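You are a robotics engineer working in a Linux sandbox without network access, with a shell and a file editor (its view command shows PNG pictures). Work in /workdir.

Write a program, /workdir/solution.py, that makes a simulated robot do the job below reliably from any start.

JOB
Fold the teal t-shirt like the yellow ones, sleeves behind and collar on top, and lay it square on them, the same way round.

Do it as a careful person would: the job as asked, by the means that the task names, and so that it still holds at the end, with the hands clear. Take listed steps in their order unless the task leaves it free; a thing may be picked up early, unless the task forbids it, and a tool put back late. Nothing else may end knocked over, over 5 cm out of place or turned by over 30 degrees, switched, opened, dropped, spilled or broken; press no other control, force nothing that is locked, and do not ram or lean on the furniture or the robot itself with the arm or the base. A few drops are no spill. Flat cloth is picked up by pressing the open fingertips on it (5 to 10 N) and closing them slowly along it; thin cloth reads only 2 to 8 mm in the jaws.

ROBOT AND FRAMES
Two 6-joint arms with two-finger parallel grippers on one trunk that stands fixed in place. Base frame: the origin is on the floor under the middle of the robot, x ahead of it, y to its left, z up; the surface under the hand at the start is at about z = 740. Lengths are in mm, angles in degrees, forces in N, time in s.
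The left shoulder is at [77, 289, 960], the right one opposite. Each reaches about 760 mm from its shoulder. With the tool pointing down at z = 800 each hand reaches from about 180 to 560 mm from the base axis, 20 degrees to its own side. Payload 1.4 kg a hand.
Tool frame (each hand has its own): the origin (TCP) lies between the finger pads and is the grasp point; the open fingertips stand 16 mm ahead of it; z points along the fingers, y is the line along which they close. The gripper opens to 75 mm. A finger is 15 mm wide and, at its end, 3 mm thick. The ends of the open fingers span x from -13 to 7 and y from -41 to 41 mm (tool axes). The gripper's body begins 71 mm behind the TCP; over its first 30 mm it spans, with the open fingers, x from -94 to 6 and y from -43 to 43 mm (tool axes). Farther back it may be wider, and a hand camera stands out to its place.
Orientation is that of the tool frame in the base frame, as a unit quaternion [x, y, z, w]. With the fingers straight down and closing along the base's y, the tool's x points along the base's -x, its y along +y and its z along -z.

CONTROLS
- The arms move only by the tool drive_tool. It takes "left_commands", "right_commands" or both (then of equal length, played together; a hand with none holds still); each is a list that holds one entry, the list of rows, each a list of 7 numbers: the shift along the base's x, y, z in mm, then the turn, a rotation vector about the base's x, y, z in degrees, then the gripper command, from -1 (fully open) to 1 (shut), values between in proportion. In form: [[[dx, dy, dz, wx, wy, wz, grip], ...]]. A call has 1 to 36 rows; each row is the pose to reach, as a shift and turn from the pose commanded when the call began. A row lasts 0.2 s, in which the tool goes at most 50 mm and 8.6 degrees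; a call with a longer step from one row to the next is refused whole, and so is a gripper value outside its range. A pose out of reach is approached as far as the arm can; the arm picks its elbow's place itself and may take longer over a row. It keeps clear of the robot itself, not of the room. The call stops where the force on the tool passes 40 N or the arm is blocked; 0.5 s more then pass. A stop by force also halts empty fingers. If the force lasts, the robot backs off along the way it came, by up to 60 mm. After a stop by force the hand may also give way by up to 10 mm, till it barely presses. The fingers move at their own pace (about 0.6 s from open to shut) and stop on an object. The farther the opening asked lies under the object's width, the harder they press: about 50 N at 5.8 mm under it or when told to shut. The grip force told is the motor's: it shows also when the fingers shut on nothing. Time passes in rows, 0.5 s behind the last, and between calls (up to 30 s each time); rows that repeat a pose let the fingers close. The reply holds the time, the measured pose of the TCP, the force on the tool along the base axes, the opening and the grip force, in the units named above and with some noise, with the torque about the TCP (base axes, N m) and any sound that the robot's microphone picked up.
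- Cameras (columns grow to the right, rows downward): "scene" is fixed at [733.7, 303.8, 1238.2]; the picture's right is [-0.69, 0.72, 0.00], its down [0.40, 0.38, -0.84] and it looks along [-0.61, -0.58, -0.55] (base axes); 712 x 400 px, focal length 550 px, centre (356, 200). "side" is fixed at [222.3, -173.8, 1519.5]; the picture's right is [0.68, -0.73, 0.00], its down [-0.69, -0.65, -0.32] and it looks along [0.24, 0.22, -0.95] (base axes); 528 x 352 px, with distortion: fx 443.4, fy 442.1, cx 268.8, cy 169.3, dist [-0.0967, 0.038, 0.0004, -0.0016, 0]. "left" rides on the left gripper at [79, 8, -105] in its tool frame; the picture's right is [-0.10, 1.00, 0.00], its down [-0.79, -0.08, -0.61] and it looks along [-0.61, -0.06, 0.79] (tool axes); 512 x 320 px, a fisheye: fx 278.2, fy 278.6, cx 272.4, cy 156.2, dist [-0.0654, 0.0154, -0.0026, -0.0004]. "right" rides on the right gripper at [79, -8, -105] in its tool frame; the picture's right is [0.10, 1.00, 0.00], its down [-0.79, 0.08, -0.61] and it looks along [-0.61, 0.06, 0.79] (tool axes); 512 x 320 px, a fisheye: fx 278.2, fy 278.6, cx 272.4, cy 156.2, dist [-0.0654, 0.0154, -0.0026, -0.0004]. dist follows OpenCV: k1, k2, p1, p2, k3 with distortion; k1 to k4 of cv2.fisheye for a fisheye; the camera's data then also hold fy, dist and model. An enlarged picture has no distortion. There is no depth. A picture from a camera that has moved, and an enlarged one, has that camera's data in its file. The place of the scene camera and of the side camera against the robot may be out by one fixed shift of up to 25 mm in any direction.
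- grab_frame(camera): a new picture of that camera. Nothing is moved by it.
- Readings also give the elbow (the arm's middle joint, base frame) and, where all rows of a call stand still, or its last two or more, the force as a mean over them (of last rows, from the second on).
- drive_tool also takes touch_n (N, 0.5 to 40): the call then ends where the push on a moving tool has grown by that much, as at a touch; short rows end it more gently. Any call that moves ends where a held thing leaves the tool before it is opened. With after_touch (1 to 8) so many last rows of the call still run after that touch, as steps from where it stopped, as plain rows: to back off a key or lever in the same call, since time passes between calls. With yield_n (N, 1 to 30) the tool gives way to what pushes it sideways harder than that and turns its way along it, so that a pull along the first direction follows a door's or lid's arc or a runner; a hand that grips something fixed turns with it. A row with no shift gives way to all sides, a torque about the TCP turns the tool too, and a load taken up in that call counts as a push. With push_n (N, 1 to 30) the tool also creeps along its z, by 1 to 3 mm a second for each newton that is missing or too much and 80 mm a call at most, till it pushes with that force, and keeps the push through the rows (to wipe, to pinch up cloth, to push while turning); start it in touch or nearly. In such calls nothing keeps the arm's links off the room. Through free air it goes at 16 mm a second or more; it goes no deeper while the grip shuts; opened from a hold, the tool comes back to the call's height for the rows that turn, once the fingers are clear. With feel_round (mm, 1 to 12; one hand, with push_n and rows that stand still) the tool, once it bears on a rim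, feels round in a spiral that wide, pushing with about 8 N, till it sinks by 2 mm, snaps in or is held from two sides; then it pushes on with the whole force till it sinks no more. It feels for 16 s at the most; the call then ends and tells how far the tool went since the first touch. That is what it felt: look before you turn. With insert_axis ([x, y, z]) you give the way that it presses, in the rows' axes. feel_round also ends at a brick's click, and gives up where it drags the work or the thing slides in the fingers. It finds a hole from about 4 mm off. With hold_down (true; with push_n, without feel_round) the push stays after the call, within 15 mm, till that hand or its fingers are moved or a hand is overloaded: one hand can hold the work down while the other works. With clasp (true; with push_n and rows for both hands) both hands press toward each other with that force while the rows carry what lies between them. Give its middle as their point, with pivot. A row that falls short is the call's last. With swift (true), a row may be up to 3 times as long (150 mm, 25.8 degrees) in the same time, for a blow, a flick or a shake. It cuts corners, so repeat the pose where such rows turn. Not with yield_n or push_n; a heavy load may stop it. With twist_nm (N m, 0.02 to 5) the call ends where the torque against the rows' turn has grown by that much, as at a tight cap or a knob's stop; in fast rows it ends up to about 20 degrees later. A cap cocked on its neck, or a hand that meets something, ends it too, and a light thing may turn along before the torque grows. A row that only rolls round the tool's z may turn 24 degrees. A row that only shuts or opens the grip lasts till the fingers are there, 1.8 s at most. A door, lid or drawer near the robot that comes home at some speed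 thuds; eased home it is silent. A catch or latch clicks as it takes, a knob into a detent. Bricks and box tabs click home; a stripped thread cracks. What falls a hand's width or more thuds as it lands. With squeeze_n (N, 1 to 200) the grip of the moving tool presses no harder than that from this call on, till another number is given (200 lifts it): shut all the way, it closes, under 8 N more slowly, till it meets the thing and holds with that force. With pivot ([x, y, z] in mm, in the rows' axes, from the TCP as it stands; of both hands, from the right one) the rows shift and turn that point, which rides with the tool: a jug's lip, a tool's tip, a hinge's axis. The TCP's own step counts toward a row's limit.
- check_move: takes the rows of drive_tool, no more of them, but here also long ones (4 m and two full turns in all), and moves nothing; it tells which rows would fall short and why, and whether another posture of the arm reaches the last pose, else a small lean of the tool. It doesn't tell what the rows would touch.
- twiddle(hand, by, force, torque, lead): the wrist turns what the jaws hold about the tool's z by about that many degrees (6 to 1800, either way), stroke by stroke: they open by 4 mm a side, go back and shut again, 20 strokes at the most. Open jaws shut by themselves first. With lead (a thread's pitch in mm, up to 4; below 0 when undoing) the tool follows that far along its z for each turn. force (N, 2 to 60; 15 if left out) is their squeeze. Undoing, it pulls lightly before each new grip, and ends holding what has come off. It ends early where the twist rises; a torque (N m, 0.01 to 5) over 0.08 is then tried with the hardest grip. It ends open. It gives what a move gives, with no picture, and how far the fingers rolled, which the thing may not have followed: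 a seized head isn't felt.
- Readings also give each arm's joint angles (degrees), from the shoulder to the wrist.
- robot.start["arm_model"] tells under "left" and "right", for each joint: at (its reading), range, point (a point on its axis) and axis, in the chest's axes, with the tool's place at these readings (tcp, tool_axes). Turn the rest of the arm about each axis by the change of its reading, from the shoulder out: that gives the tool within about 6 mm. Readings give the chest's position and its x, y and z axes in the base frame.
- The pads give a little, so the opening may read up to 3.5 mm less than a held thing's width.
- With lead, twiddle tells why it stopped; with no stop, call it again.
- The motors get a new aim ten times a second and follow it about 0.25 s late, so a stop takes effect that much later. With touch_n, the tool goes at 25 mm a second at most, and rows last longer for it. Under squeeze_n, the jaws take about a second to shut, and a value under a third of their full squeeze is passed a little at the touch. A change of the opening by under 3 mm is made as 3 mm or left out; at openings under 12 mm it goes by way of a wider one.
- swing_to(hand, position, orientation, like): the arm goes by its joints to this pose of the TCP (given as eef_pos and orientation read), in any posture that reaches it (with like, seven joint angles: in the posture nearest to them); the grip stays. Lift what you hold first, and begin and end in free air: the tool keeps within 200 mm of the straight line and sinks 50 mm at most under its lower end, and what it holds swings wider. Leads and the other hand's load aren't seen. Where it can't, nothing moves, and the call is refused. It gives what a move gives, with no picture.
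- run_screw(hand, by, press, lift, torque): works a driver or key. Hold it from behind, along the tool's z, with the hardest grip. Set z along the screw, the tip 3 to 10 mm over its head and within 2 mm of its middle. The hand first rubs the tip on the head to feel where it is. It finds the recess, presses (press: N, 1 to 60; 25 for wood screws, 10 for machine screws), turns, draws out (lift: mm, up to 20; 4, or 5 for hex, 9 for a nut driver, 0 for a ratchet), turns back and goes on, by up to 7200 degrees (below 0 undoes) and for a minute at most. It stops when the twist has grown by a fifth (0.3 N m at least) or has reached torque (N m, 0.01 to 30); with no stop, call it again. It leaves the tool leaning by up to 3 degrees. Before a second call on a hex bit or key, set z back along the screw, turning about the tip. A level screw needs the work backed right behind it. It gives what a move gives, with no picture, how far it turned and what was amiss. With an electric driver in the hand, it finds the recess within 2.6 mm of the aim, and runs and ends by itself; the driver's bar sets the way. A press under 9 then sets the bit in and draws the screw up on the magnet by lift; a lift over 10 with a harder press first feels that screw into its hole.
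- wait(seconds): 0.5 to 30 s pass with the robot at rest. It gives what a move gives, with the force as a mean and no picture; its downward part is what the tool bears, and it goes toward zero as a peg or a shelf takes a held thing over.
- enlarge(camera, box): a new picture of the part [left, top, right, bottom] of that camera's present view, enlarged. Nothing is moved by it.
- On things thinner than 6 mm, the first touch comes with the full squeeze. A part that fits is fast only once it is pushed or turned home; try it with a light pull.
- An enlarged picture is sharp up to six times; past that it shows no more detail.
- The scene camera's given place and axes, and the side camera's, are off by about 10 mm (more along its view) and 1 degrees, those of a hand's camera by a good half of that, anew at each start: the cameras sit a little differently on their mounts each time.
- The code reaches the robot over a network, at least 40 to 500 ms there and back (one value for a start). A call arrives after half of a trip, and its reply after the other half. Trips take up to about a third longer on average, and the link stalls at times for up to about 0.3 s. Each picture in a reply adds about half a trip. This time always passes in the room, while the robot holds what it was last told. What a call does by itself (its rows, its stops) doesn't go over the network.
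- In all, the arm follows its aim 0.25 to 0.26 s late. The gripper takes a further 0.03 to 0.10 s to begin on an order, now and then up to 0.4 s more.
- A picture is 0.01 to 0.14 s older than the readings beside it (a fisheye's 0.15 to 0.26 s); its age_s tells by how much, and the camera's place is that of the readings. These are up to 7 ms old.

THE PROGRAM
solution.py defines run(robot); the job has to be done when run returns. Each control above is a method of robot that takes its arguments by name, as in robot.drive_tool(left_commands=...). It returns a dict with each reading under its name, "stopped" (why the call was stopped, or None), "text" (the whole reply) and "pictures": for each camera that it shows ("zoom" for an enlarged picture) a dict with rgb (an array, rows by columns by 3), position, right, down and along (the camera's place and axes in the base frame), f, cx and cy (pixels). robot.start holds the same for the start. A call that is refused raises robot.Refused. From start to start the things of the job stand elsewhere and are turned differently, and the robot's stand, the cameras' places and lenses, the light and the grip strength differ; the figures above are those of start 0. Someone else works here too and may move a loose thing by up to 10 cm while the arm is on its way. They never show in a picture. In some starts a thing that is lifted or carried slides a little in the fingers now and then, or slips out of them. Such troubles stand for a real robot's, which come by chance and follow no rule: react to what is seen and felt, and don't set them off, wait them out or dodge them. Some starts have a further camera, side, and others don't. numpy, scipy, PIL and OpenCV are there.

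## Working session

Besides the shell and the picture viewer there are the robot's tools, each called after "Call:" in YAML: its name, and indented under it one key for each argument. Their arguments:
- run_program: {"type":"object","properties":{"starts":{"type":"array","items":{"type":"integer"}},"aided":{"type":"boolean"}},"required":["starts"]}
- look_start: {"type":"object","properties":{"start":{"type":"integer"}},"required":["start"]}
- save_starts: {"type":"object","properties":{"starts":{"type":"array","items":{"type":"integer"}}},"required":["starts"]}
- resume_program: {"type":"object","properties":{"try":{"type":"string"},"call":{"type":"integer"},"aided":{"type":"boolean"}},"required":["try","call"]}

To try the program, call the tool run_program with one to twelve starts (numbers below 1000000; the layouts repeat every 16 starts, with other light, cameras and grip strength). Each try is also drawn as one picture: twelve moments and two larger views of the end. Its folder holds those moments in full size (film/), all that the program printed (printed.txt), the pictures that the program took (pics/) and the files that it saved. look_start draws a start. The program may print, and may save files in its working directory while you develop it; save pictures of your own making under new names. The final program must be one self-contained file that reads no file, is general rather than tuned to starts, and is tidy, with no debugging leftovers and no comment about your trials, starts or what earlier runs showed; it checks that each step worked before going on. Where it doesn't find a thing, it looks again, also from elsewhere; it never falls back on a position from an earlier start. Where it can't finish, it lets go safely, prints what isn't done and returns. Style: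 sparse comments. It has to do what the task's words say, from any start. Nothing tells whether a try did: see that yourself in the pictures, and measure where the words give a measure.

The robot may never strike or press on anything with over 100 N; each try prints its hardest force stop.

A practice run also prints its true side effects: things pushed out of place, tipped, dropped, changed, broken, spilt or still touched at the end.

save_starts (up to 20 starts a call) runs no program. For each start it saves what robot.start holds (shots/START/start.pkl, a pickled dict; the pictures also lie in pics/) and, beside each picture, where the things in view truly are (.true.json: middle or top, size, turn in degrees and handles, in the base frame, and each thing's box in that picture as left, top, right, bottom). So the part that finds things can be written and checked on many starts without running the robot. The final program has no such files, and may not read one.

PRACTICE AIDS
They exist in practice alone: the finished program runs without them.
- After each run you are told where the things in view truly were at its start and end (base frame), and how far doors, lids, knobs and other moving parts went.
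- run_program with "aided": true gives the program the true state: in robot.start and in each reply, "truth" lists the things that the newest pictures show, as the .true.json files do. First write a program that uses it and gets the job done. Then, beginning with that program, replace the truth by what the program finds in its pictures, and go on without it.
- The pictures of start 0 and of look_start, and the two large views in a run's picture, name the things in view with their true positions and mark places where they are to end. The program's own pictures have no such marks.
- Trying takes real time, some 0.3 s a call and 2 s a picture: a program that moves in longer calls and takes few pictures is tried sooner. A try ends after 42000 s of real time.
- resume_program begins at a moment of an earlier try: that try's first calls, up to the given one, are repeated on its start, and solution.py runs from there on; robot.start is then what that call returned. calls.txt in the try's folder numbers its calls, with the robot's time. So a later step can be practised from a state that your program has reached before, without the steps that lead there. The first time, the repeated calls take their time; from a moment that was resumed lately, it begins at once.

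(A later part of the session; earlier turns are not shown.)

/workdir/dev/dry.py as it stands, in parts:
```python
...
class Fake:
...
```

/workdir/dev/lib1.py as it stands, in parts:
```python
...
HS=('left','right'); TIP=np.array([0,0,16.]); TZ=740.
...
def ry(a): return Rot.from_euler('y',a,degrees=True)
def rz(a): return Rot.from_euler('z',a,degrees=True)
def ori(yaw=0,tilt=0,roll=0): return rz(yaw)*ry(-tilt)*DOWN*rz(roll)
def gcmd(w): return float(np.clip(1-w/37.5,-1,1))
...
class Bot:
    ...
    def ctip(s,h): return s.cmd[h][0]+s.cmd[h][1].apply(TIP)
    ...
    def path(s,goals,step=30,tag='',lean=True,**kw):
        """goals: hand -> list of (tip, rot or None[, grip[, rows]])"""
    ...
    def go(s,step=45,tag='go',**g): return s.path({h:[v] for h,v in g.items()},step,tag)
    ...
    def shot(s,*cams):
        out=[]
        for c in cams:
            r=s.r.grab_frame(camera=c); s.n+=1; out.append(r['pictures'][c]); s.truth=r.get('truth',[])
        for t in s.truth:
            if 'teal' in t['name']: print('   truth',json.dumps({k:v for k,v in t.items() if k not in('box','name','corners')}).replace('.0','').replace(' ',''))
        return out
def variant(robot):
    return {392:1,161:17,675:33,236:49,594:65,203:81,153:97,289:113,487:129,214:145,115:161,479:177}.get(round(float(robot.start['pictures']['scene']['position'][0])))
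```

View /tmp/a.png

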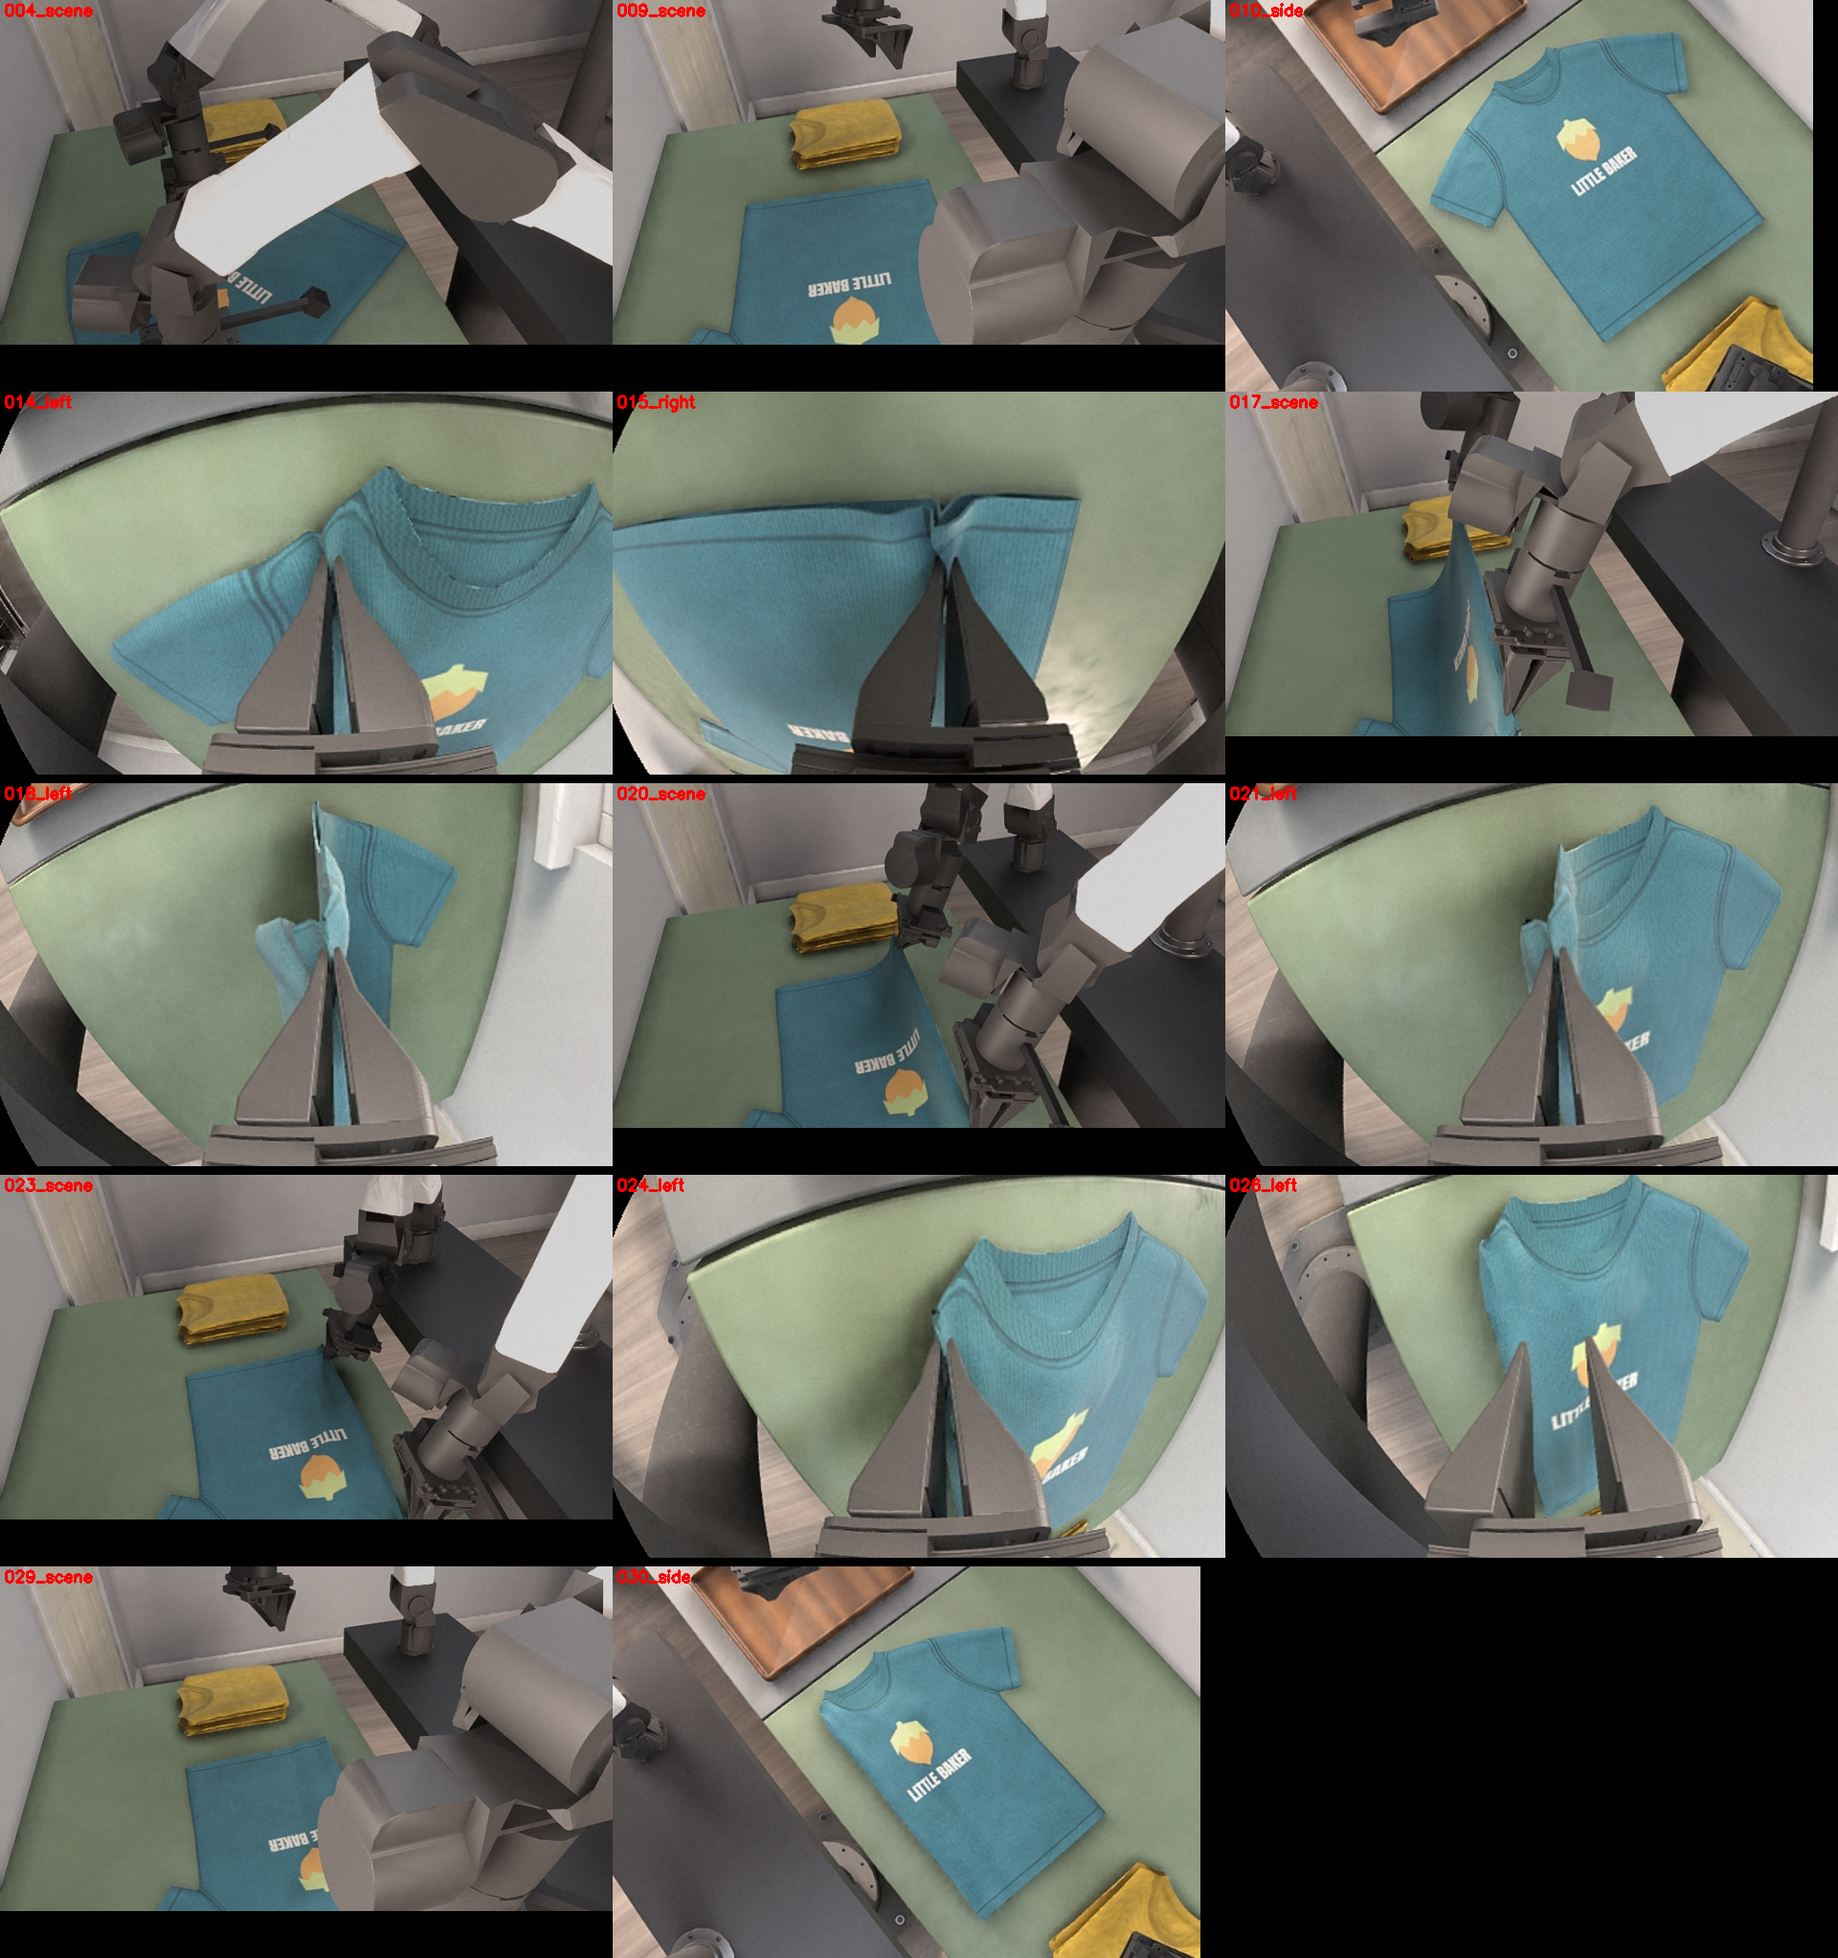

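```bash
cd /workdir/dev && cat > e3.py <<'E'
TPL={'hl':(0,166.5),'hr':(0,-166.5),'sr':(346,-252),'sl':(346,252),'neck':(434,0)}
def teal(b): return [t for t in b.truth if 'teal' in t['name']][0]
def pile(b): return max([t for t in b.truth if 'yellow' in t['name']],key=lambda t:t['centre'][2])
def pts(b):
    t=teal(b); c=np.array(t['own_corners'])[:,:2]; return dict(hl=c[0],hr=c[1],sr=c[2],sl=c[3],neck=np.array(t['neck'][:2]))
def mk(o,a): return (lambda u,v,z=0:np.r_[o,TZ]+rz(a).apply([u,v,z])),a
def frame(b,keys):
    P=pts(b); A=np.array([complex(*TPL[k]) for k in keys]); B=np.array([complex(*P[k]) for k in keys])
    r=((B-B.mean())*np.conj(A-A.mean())).sum(); r/=abs(r); o=B.mean()-r*A.mean()
    return mk(np.array([o.real,o.imag]),np.degrees(np.angle(r)))
def release(b,hs=HS,w=25,up=100,back=40):
    b.path({k:[(b.ctip(k),None,gcmd(w),2),(b.ctip(k)-back*b.cmd[k][1].apply([0,0,1]),None),(b.ctip(k)-back*b.cmd[k][1].apply([0,0,1])+[0,0,up-back],b.cmd[k][1])] for k in hs},45,'release')
def park(b):
    b.go(left=([330,330,930],ori(-60,5)),right=([330,-330,930],ori(60,5)))
    b.shot('scene','side')
def pinch(b,P,R,op,depth=12,shift=(0,0,0),n=5,top=3):
    b.path({k:[(P[k]+[0,0,50],R[k],gcmd(op)),(P[k]+[0,0,12],R[k],None,2),(P[k]+[0,0,top-depth],None,None,3)] for k in P},45,'press')
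    b.path({k:[(b.ctip(k)+shift,None,1.,n),(b.ctip(k)+shift,None,1.,1)] for k in P},45,'pinch')
def turn(b):
    C=np.array([472,-15,TZ]); C2=np.array([465,20,TZ])
    D={'left':np.array([110,115,0]),'right':np.array([-120,-115,0])}
    R=lambda k,a:ori(-35+a,22*max(0,1-a/45)) if k=='left' else ori(-35+a,25*max(0,a/45-1))
    b.path({k:[(C+D[k]+[0,0,50],R(k,0),-1),(C+D[k]+[0,0,6],R(k,0),None,2)] for k in HS},45,'approach')
    b.path({k:[(C+D[k]+[0,0,-8],None,None,2)]+[(C+(C2-C)*a/94+rz(a).apply(D[k])+[0,0,-8],R(k,a)) for a in np.linspace(0,94,13)[1:]]+[(C2+rz(94).apply(D[k])+[0,0,-8],None),(C2+rz(94).apply(D[k])+[0,0,80],R(k,94))] for k in HS},30,'turn')
    b.shot('left')
def nearfold(b,op,u0,u1,lean):
    F,a=frame(b,list(TPL)); P={'left':F(u1,92),'right':F(u0,92)}; R={'left':ori(a-180),'right':ori(a)}
    pinch(b,P,R,op)
    Q=lambda k,x,z:np.array([x,20+(u1-229+3 if k=='left' else u0-229-3),TZ+z]); R={'left':ry(-lean)*ori(-90),'right':ry(-lean)*ori(90)}
    b.path({k:[(P[k]+[15,0,35],None),(Q(k,450,170),R[k]),(Q(k,420,125),None),(Q(k,365,70),None),(Q(k,322,27),None),(Q(k,295,12),None)] for k in HS},25,'fold')
    release(b); b.shot('left','right')
def farfold(b,op,u0,u1,H,lean,extra,asym):
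    F,a=frame(b,['hr','sr','neck']); U={'left':u1,'right':u0}; R={'left':ori(a-180),'right':ori(a)}
    s=op/2*asym; pinch(b,{k:F(U[k],-92) for k in HS},R,op,shift=F(0,s)-F(0,0))
    v0=-92+op/2*(1 if asym else 0.5); Q=lambda k,d,z:F(U[k]+(3 if k=='left' else -3),v0+d,z)
    L=lambda k,f:Rot.from_rotvec((F(1,0)-F(0,0))*lean*f,degrees=True)*R[k]
    b.path({k:[(Q(k,8,30),None),(Q(k,50,80),None),(Q(k,H-35,H),R[k])] for k in HS},25,'lift')
    b.shot('scene','left','right')
    b.path({k:[(Q(k,H-70,H-30),None),(Q(k,35,70),L(k,.7)),(Q(k,-3-extra/2,27),L(k,1)),(Q(k,-12-extra,12),None)] for k in HS},22,'lay')
    b.shot('left','right')
    release(b); park(b)
def strip(b):
    P=pts(b); d=P['neck']-(P['hl']+P['hr'])/2; d/=np.linalg.norm(d)
    return mk(P['neck']-434*d,np.degrees(np.arctan2(d[1],d[0])))
def layon(b,op,lean,drag,roll=-90):
    t=b.pile; a=t['yaw']+90; G=lambda u,z:np.r_[t['centre'][:2],782]+rz(a).apply([u,0,z]); L=237-op/2; e=-115+op/2*.6
    b.path({'right':[(G(e+L-25+drag,L+25),ori(a,25,-roll))]},35,'carry')
    b.shot('scene','left','right')
    b.path({'right':[(G(e+L-30+drag,L-5),None),(G(e+90+drag/2,100),ori(a,(25+lean)/2,-roll))]},22,'lay')
    b.shot('scene','left','right')
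    b.path({'right':[(G(e+25,40),ori(a,lean,-roll)),(G(e,18),None)]},22,'lay')
    b.shot('scene','left','right')
    release(b,['right'],w=35,up=130); b.shot('right','left')
    b.go(right=([300,-550,950],ori(-45,10))); b.shot('scene','side','left')
WATCH=([400,-20,900],ori(-90,45))
def onehand(b,op,lean,drag,depth):
    F,a=strip(b)
    b.go(left=([380,260,880],ori(-90,45)))
    pinch(b,{'right':F(220,0)},{'right':ori(a-90)},op,depth,top=6,n=6); b.shot('right')
    b.path({'right':[(F(220,0,110),None)]},22,'lift'); b.shot('scene','left','right')
    b.path({'right':[(F(220,0,265),ori(a-90,25))]},30,'lift'); b.shot('scene','left')
    b.path({'right':[([430,-220,1030],ori(-30,25,60))],'left':[([430,60,880],ori(-90,50))]},35,'carry')
    layon(b,op,lean,drag)
def twohand(b,op):
    F,a=strip(b); C=F(229,0); C2=np.array([470,0,TZ])
    D={'left':np.array([130,45,0]),'right':np.array([-130,-45,0])}
    R=lambda k,t:ori(t-80,20*max(0,1-t/45)) if k=='left' else ori(t)
    S=lambda k,f,z:C+(C2-C)*f+rz(a*(1-f)).apply(D[k])+[0,0,z]
    b.path({k:[(S(k,0,50),R(k,a),-1),(S(k,0,10),R(k,a),None,2)] for k in HS},45,'approach')
    b.path({k:[(S(k,0,-4),None,None,2)]+[(S(k,f,-4),R(k,a*(1-f))) for f in np.linspace(0,.7,11)[1:]]+[(S(k,.7,-4),None),(S(k,.7,80),None)] for k in HS},30,'turn')
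    park(b); F,a=strip(b)
    R={'left':ori(a-90,25),'right':ori(a+90,25)}; V={'left':62,'right':-62}
    pinch(b,{k:F(220,V[k]) for k in HS},R,op,12,top=6,n=6); b.shot('left','right')
    Q=lambda k,x,z:np.array([x,-60+V[k]*1.05,TZ+z]); R={'left':ry(-20)*ori(-90,25),'right':ry(-20)*ori(90,25)}
    b.path({k:[(F(220,V[k]*1.05,100),None),(Q(k,510,240),R[k])] for k in HS},28,'lift'); b.shot('scene','left')
    b.path({k:[(Q(k,490,200),None),(Q(k,390,100),None),(Q(k,320,38),None),(Q(k,295,18),None)] for k in HS},22,'lay')
    release(b,w=30); park(b)
def run(robot):
    b=Bot(robot); V=variant(robot); b.truth=robot.start['truth']; b.pile=dict(centre=[423,-389,771],yaw=-90)
    op,u0,u1,lean,H,lean2,extra,asym,mode,op3,lean3,drag={
     1:(50,35,400,25,165,0,0,1,1,75,45,20), 33:(50,35,400,25,150,15,10,1,1,55,45,20), 177:(60,35,400,25,165,15,10,1,1,75,30,40),
     49:(50,60,370,10,165,0,10,0,1,65,45,0), 81:(45,25,405,35,180,15,20,1,2,65,45,20), 161:(55,50,385,25,165,10,10,1,2,55,45,20),
     17:(55,35,400,0,165,0,10,1,1,65,55,20), 65:(55,35,390,25,140,10,20,1,1,75,45,20)}[V]
    turn(b); nearfold(b,op,u0,u1,lean); farfold(b,op,u0,u1,H,lean2,extra,asym)
    if mode==1: onehand(b,op3,lean3,drag,14)
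    else: twohand(b,op3)
E
cat lib1.py e3.py > ../solution.py
python3 - <<'E' | grep -v truth
import sys; sys.path.insert(0,'/workdir/dev'); sys.path.insert(0,'/workdir')
import dry, solution as m, numpy as np
m.Bot.log=lambda s,tag:print('     ^',tag)
fr=iter([]); 
def setup(fs):
    it=iter(fs); m.frame=lambda b,k:m.mk(*next(it)); m.strip=lambda b:m.mk(*next(it))
for i in (1,81):
    setup([(np.array([465,-210]),90),(np.array([380,-210]),90),(np.array([380,-210]),90),(np.array([245,-100]),27)])
    m.run(dry.Fake(i))
E
```

```text
DRY t=2.6 rows=9 ikerr=0 gap=(174, 'wrist', 'wrist', 1) low=78 plate=106 qL=[ 20.  66.  52.  40.  85. -14.] qR=[ 24.  36. 111.  33.  90.  59.]
     ^ approach
DRY t=9.4 rows=30 ikerr=0 gap=(210, 'grip', 'wrist', 0) low=52 plate=114 qL=[ 25.  22. 112.  46.  90.  84.] qR=[ 19.  62.  44.  52.  73. -37.]
     ^ turn
DRY t=15.2 rows=23 ikerr=0 gap=(139, 'grip', 'grip', 11) low=64 plate=100 qL=[ 26.  37. 114.  29.  90. -64.] qR=[ 28.  38. 112.  30.  90. -62.]
     ^ press
DRY t=17.2 rows=6 ikerr=0 gap=(165, 'wrist', 'wrist', 0) low=64 plate=185 qL=[ 26.  37. 114.  29.  90. -64.] qR=[ 28.  38. 112.  30.  90. -62.]
     ^ pinch
DRY t=22.0 rows=20 ikerr=0 gap=(154, 'wrist', 'wrist', 19) low=75 plate=48 qL=[ 44.  15. 154.  -7. 107. -49.] qR=[ 47.  16. 151.  -5. 108. -46.]
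     ^ fold
DRY t=23.8 rows=5 ikerr=0 gap=(151, 'wrist', 'wrist', 2) low=75 plate=36 qL=[ 47. -11. 147.  26. 108. -46.] qR=[ 50.  -7. 144.  26. 109. -43.]
     ^ release
DRY t=27.4 rows=10 ikerr=0 gap=(158, 'wrist', 'wrist', 0) low=64 plate=90 qL=[ 20.  52.  85.  44.  90. -70.] qR=[ 22.  53.  82.  45.  90. -68.]
     ^ press
DRY t=29.4 rows=6 ikerr=0 gap=(171, 'grip', 'grip', 0) low=64 plate=259 qL=[ 22.  47.  93.  39.  90. -68.] qR=[ 24.  49.  91.  40.  90. -66.]
     ^ pinch
DRY t=32.2 rows=10 ikerr=0 gap=(166, 'wrist', 'wrist', 9) low=83 plate=134 qL=[ 30.   7. 110.  62.  90. -60.] qR=[ 33.   9. 109.  63.  90. -57.]
     ^ lift
DRY t=36.6 rows=12 ikerr=0 gap=(167, 'wrist', 'wrist', 0) low=85 plate=146 qL=[ 21.  47.  89.  44.  90. -69.] qR=[ 23.  48.  87.  45.  90. -67.]
     ^ lay
DRY t=39.2 rows=5 ikerr=0 gap=(177, 'grip', 'grip', 0) low=85 plate=271 qL=[ 21.  38.  80.  62.  90. -69.] qR=[ 23.  39.  78.  63.  90. -67.]
     ^ release
DRY t=41.0 rows=5 ikerr=0 gap=(233, 'grip', 'grip', 0) low=201 plate=164 qL=[ -1.   2. 109.  66.  86. -61.] qR=[ -1.   2. 109.  66.  86. -61.]
     ^ go
DRY t=43.8 rows=6 ikerr=0 gap=(474, 'grip', 'grip', 0) low=154 plate=144 qL=[ -10.   19.  108.   64.   46. -104.] qR=[ -1.   2. 109.  66.  86. -61.]
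     ^ go
DRY t=47.4 rows=14 ikerr=0 gap=(192, 'grip', 'wrist', 8) low=65 plate=112 qL=[ -10.   19.  108.   64.   46. -104.] qR=[40. 60. 68. 52. 90. 40.]
     ^ press
DRY t=49.6 rows=7 ikerr=0 gap=(196, 'grip', 'wrist', 0) low=65 plate=126 qL=[ -10.   19.  108.   64.   46. -104.] qR=[40. 60. 68. 52. 90. 40.]
     ^ pinch
DRY t=52.0 rows=6 ikerr=0 gap=(189, 'grip', 'wrist', 3) low=85 plate=126 qL=[ -10.   19.  108.   64.   46. -104.] qR=[40. 51. 56. 72. 90. 40.]
     ^ lift
DRY t=55.2 rows=6 ikerr=0 gap=(192, 'grip', 'wrist', 0) low=154 plate=134 qL=[ -10.   19.  108.   64.   46. -104.] qR=[ 48.  31.  56.  76. 108.  45.]
     ^ lift
DRY t=59.0 rows=11 ikerr=0 gap=(193, 'grip', 'cam', 8) low=141 plate=199 qL=[ 19.  25. 102.  32.  44. -62.] qR=[ 14.   4.  88.  69. 107. 101.]
     ^ carry
DRY t=61.0 rows=6 ikerr=0 gap=(224, 'grip', 'cam', 0) low=141 plate=216 qL=[ 19.  25. 102.  32.  44. -62.] qR=[-19.  25.  70.  62.  82.  73.]
     ^ carry
DRY t=64.6 rows=8 ikerr=0 gap=(355, 'grip', 'cam', 5) low=141 plate=161 qL=[ 19.  25. 102.  32.  44. -62.] qR=[-27.   5. 130.  13.  75.  68.]
     ^ lay
DRY t=68.0 rows=7 ikerr=0 gap=(361, 'grip', 'cam', 0) low=102 plate=42 qL=[ 19.  25. 102.  32.  44. -62.] qR=[-43.   7. 164. -27.  61.  56.]
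     ^ lay
DRY t=71.0 rows=5 ikerr=0 gap=(390, 'grip', 'cam', 0) low=102 plate=42 qL=[ 19.  25. 102.  32.  44. -62.] qR=[-50. -28. 151.  24.  57.  50.]
     ^ release
DRY t=74.2 rows=8 ikerr=0 gap=(419, 'grip', 'cam', 0) low=141 plate=123 qL=[ 19.  25. 102.  32.  44. -62.] qR=[-46.  16.  88.  65.  90.  -1.]
     ^ go
DRY t=2.8 rows=10 ikerr=0 gap=(177, 'wrist', 'wrist', 0) low=78 plate=100 qL=[ 20.  66.  52.  40.  85. -14.] qR=[ 24.  36. 111.  33.  90.  59.]
     ^ approach
DRY t=9.6 rows=30 ikerr=0 gap=(209, 'grip', 'wrist', 0) low=52 plate=114 qL=[ 25.  22. 112.  46.  90.  84.] qR=[ 19.  62.  44.  52.  73. -37.]
     ^ turn
DRY t=15.4 rows=23 ikerr=0 gap=(149, 'grip', 'grip', 11) low=64 plate=100 qL=[ 25.  36. 115.  29.  90. -65.] qR=[ 27.  37. 114.  29.  90. -63.]
     ^ press
DRY t=17.4 rows=6 ikerr=0 gap=(181, 'wrist', 'wrist', 0) low=64 plate=185 qL=[ 25.  36. 115.  29.  90. -65.] qR=[ 27.  37. 114.  29.  90. -63.]
     ^ pinch
DRY t=22.2 rows=20 ikerr=0 gap=(168, 'wrist', 'wrist', 19) low=66 plate=26 qL=[ 48.  17. 161. -24. 115. -48.] qR=[ 50.  18. 159. -21. 116. -45.]
     ^ fold
DRY t=24.0 rows=5 ikerr=0 gap=(162, 'wrist', 'wrist', 2) low=66 plate=20 qL=[ 53. -15. 156.  16. 117. -42.] qR=[ 56. -12. 154.  17. 118. -40.]
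     ^ release
DRY t=27.6 rows=10 ikerr=0 gap=(171, 'wrist', 'wrist', 0) low=64 plate=79 qL=[ 20.  51.  85.  43.  90. -70.] qR=[ 21.  52.  84.  44.  90. -69.]
     ^ press
DRY t=29.6 rows=6 ikerr=0 gap=(186, 'grip', 'grip', 0) low=64 plate=262 qL=[ 21.  48.  93.  40.  90. -69.] qR=[ 22.  48.  92.  40.  90. -68.]
     ^ pinch
DRY t=32.6 rows=11 ikerr=0 gap=(180, 'wrist', 'wrist', 10) low=83 plate=137 qL=[ 31.   4. 111.  65.  90. -59.] qR=[ 33.   5. 110.  66.  90. -57.]
     ^ lift
DRY t=37.2 rows=13 ikerr=0 gap=(182, 'wrist', 'wrist', 0) low=81 plate=133 qL=[ 17.  68.  50.  77.  86. -73.] qR=[ 18.  69.  48.  78.  85. -72.]
     ^ lay
DRY t=39.8 rows=5 ikerr=5 gap=(191, 'grip', 'grip', 2) low=81 plate=320 qL=[ 17.  57.  47.  85.  86. -73.] qR=[ 18.  53.  54.  79.  86. -72.]
     ^ release
DRY t=41.8 rows=6 ikerr=0 gap=(243, 'grip', 'grip', 0) low=197 plate=164 qL=[ -1.   2. 109.  66.  86. -61.] qR=[ -1.   2. 109.  66.  86. -61.]
     ^ go
DRY t=45.6 rows=11 ikerr=0 gap=(115, 'wrist', 'wrist', 8) low=83 plate=79 qL=[ 24.  34. 114.  33.  90.  34.] qR=[ 33.  48.  87.  45.  90. -57.]
     ^ approach
DRY t=49.6 rows=16 ikerr=1 gap=(115, 'wrist', 'wrist', 0) low=69 plate=82 qL=[ 23.  77.  14.  83.  86. -30.] qR=[35. 34. 94. 52. 90.  8.]
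     ^ turn
DRY t=52.0 rows=8 ikerr=0 gap=(140, 'grip', 'wrist', 0) low=167 plate=103 qL=[ -1.   2. 109.  66.  86. -61.] qR=[ -1.   2. 109.  66.  86. -61.]
     ^ go
DRY t=56.2 rows=13 ikerr=0 gap=(31, 'grip', 'grip', 7) low=60 plate=140 qL=[ 32.  40. 108.  10.  78. -28.] qR=[ 26.  59.  69.  52.  65. -91.]
     ^ press
DRY t=58.4 rows=7 ikerr=0 gap=(31, 'grip', 'grip', 0) low=60 plate=185 qL=[ 32.  40. 108.  10.  78. -28.] qR=[ 26.  59.  69.  52.  65. -91.]
     ^ pinch
DRY t=62.2 rows=11 ikerr=0 gap=(33, 'grip', 'grip', 0) low=86 plate=184 qL=[ 34.  37.  56.  57.  80. -58.] qR=[ 20.  24.  76.  53.  73. -71.]
     ^ lift
DRY t=67.2 rows=17 ikerr=0 gap=(37, 'grip', 'grip', 0) low=79 plate=58 qL=[ 56.  24. 135. -11.  91. -39.] qR=[ 39.  11. 156. -18.  82. -54.]
     ^ lay
DRY t=69.0 rows=5 ikerr=0 gap=(37, 'grip', 'grip', 0) low=79 plate=50 qL=[ 56.   4. 132.  12.  91. -38.] qR=[ 37. -17. 150.  16.  81. -55.]
     ^ release
DRY t=71.4 rows=8 ikerr=0 gap=(117, 'grip', 'grip', 0) low=188 plate=88 qL=[ -1.   2. 109.  66.  86. -61.] qR=[ -1.   2. 109.  66.  86. -61.]
     ^ go
```

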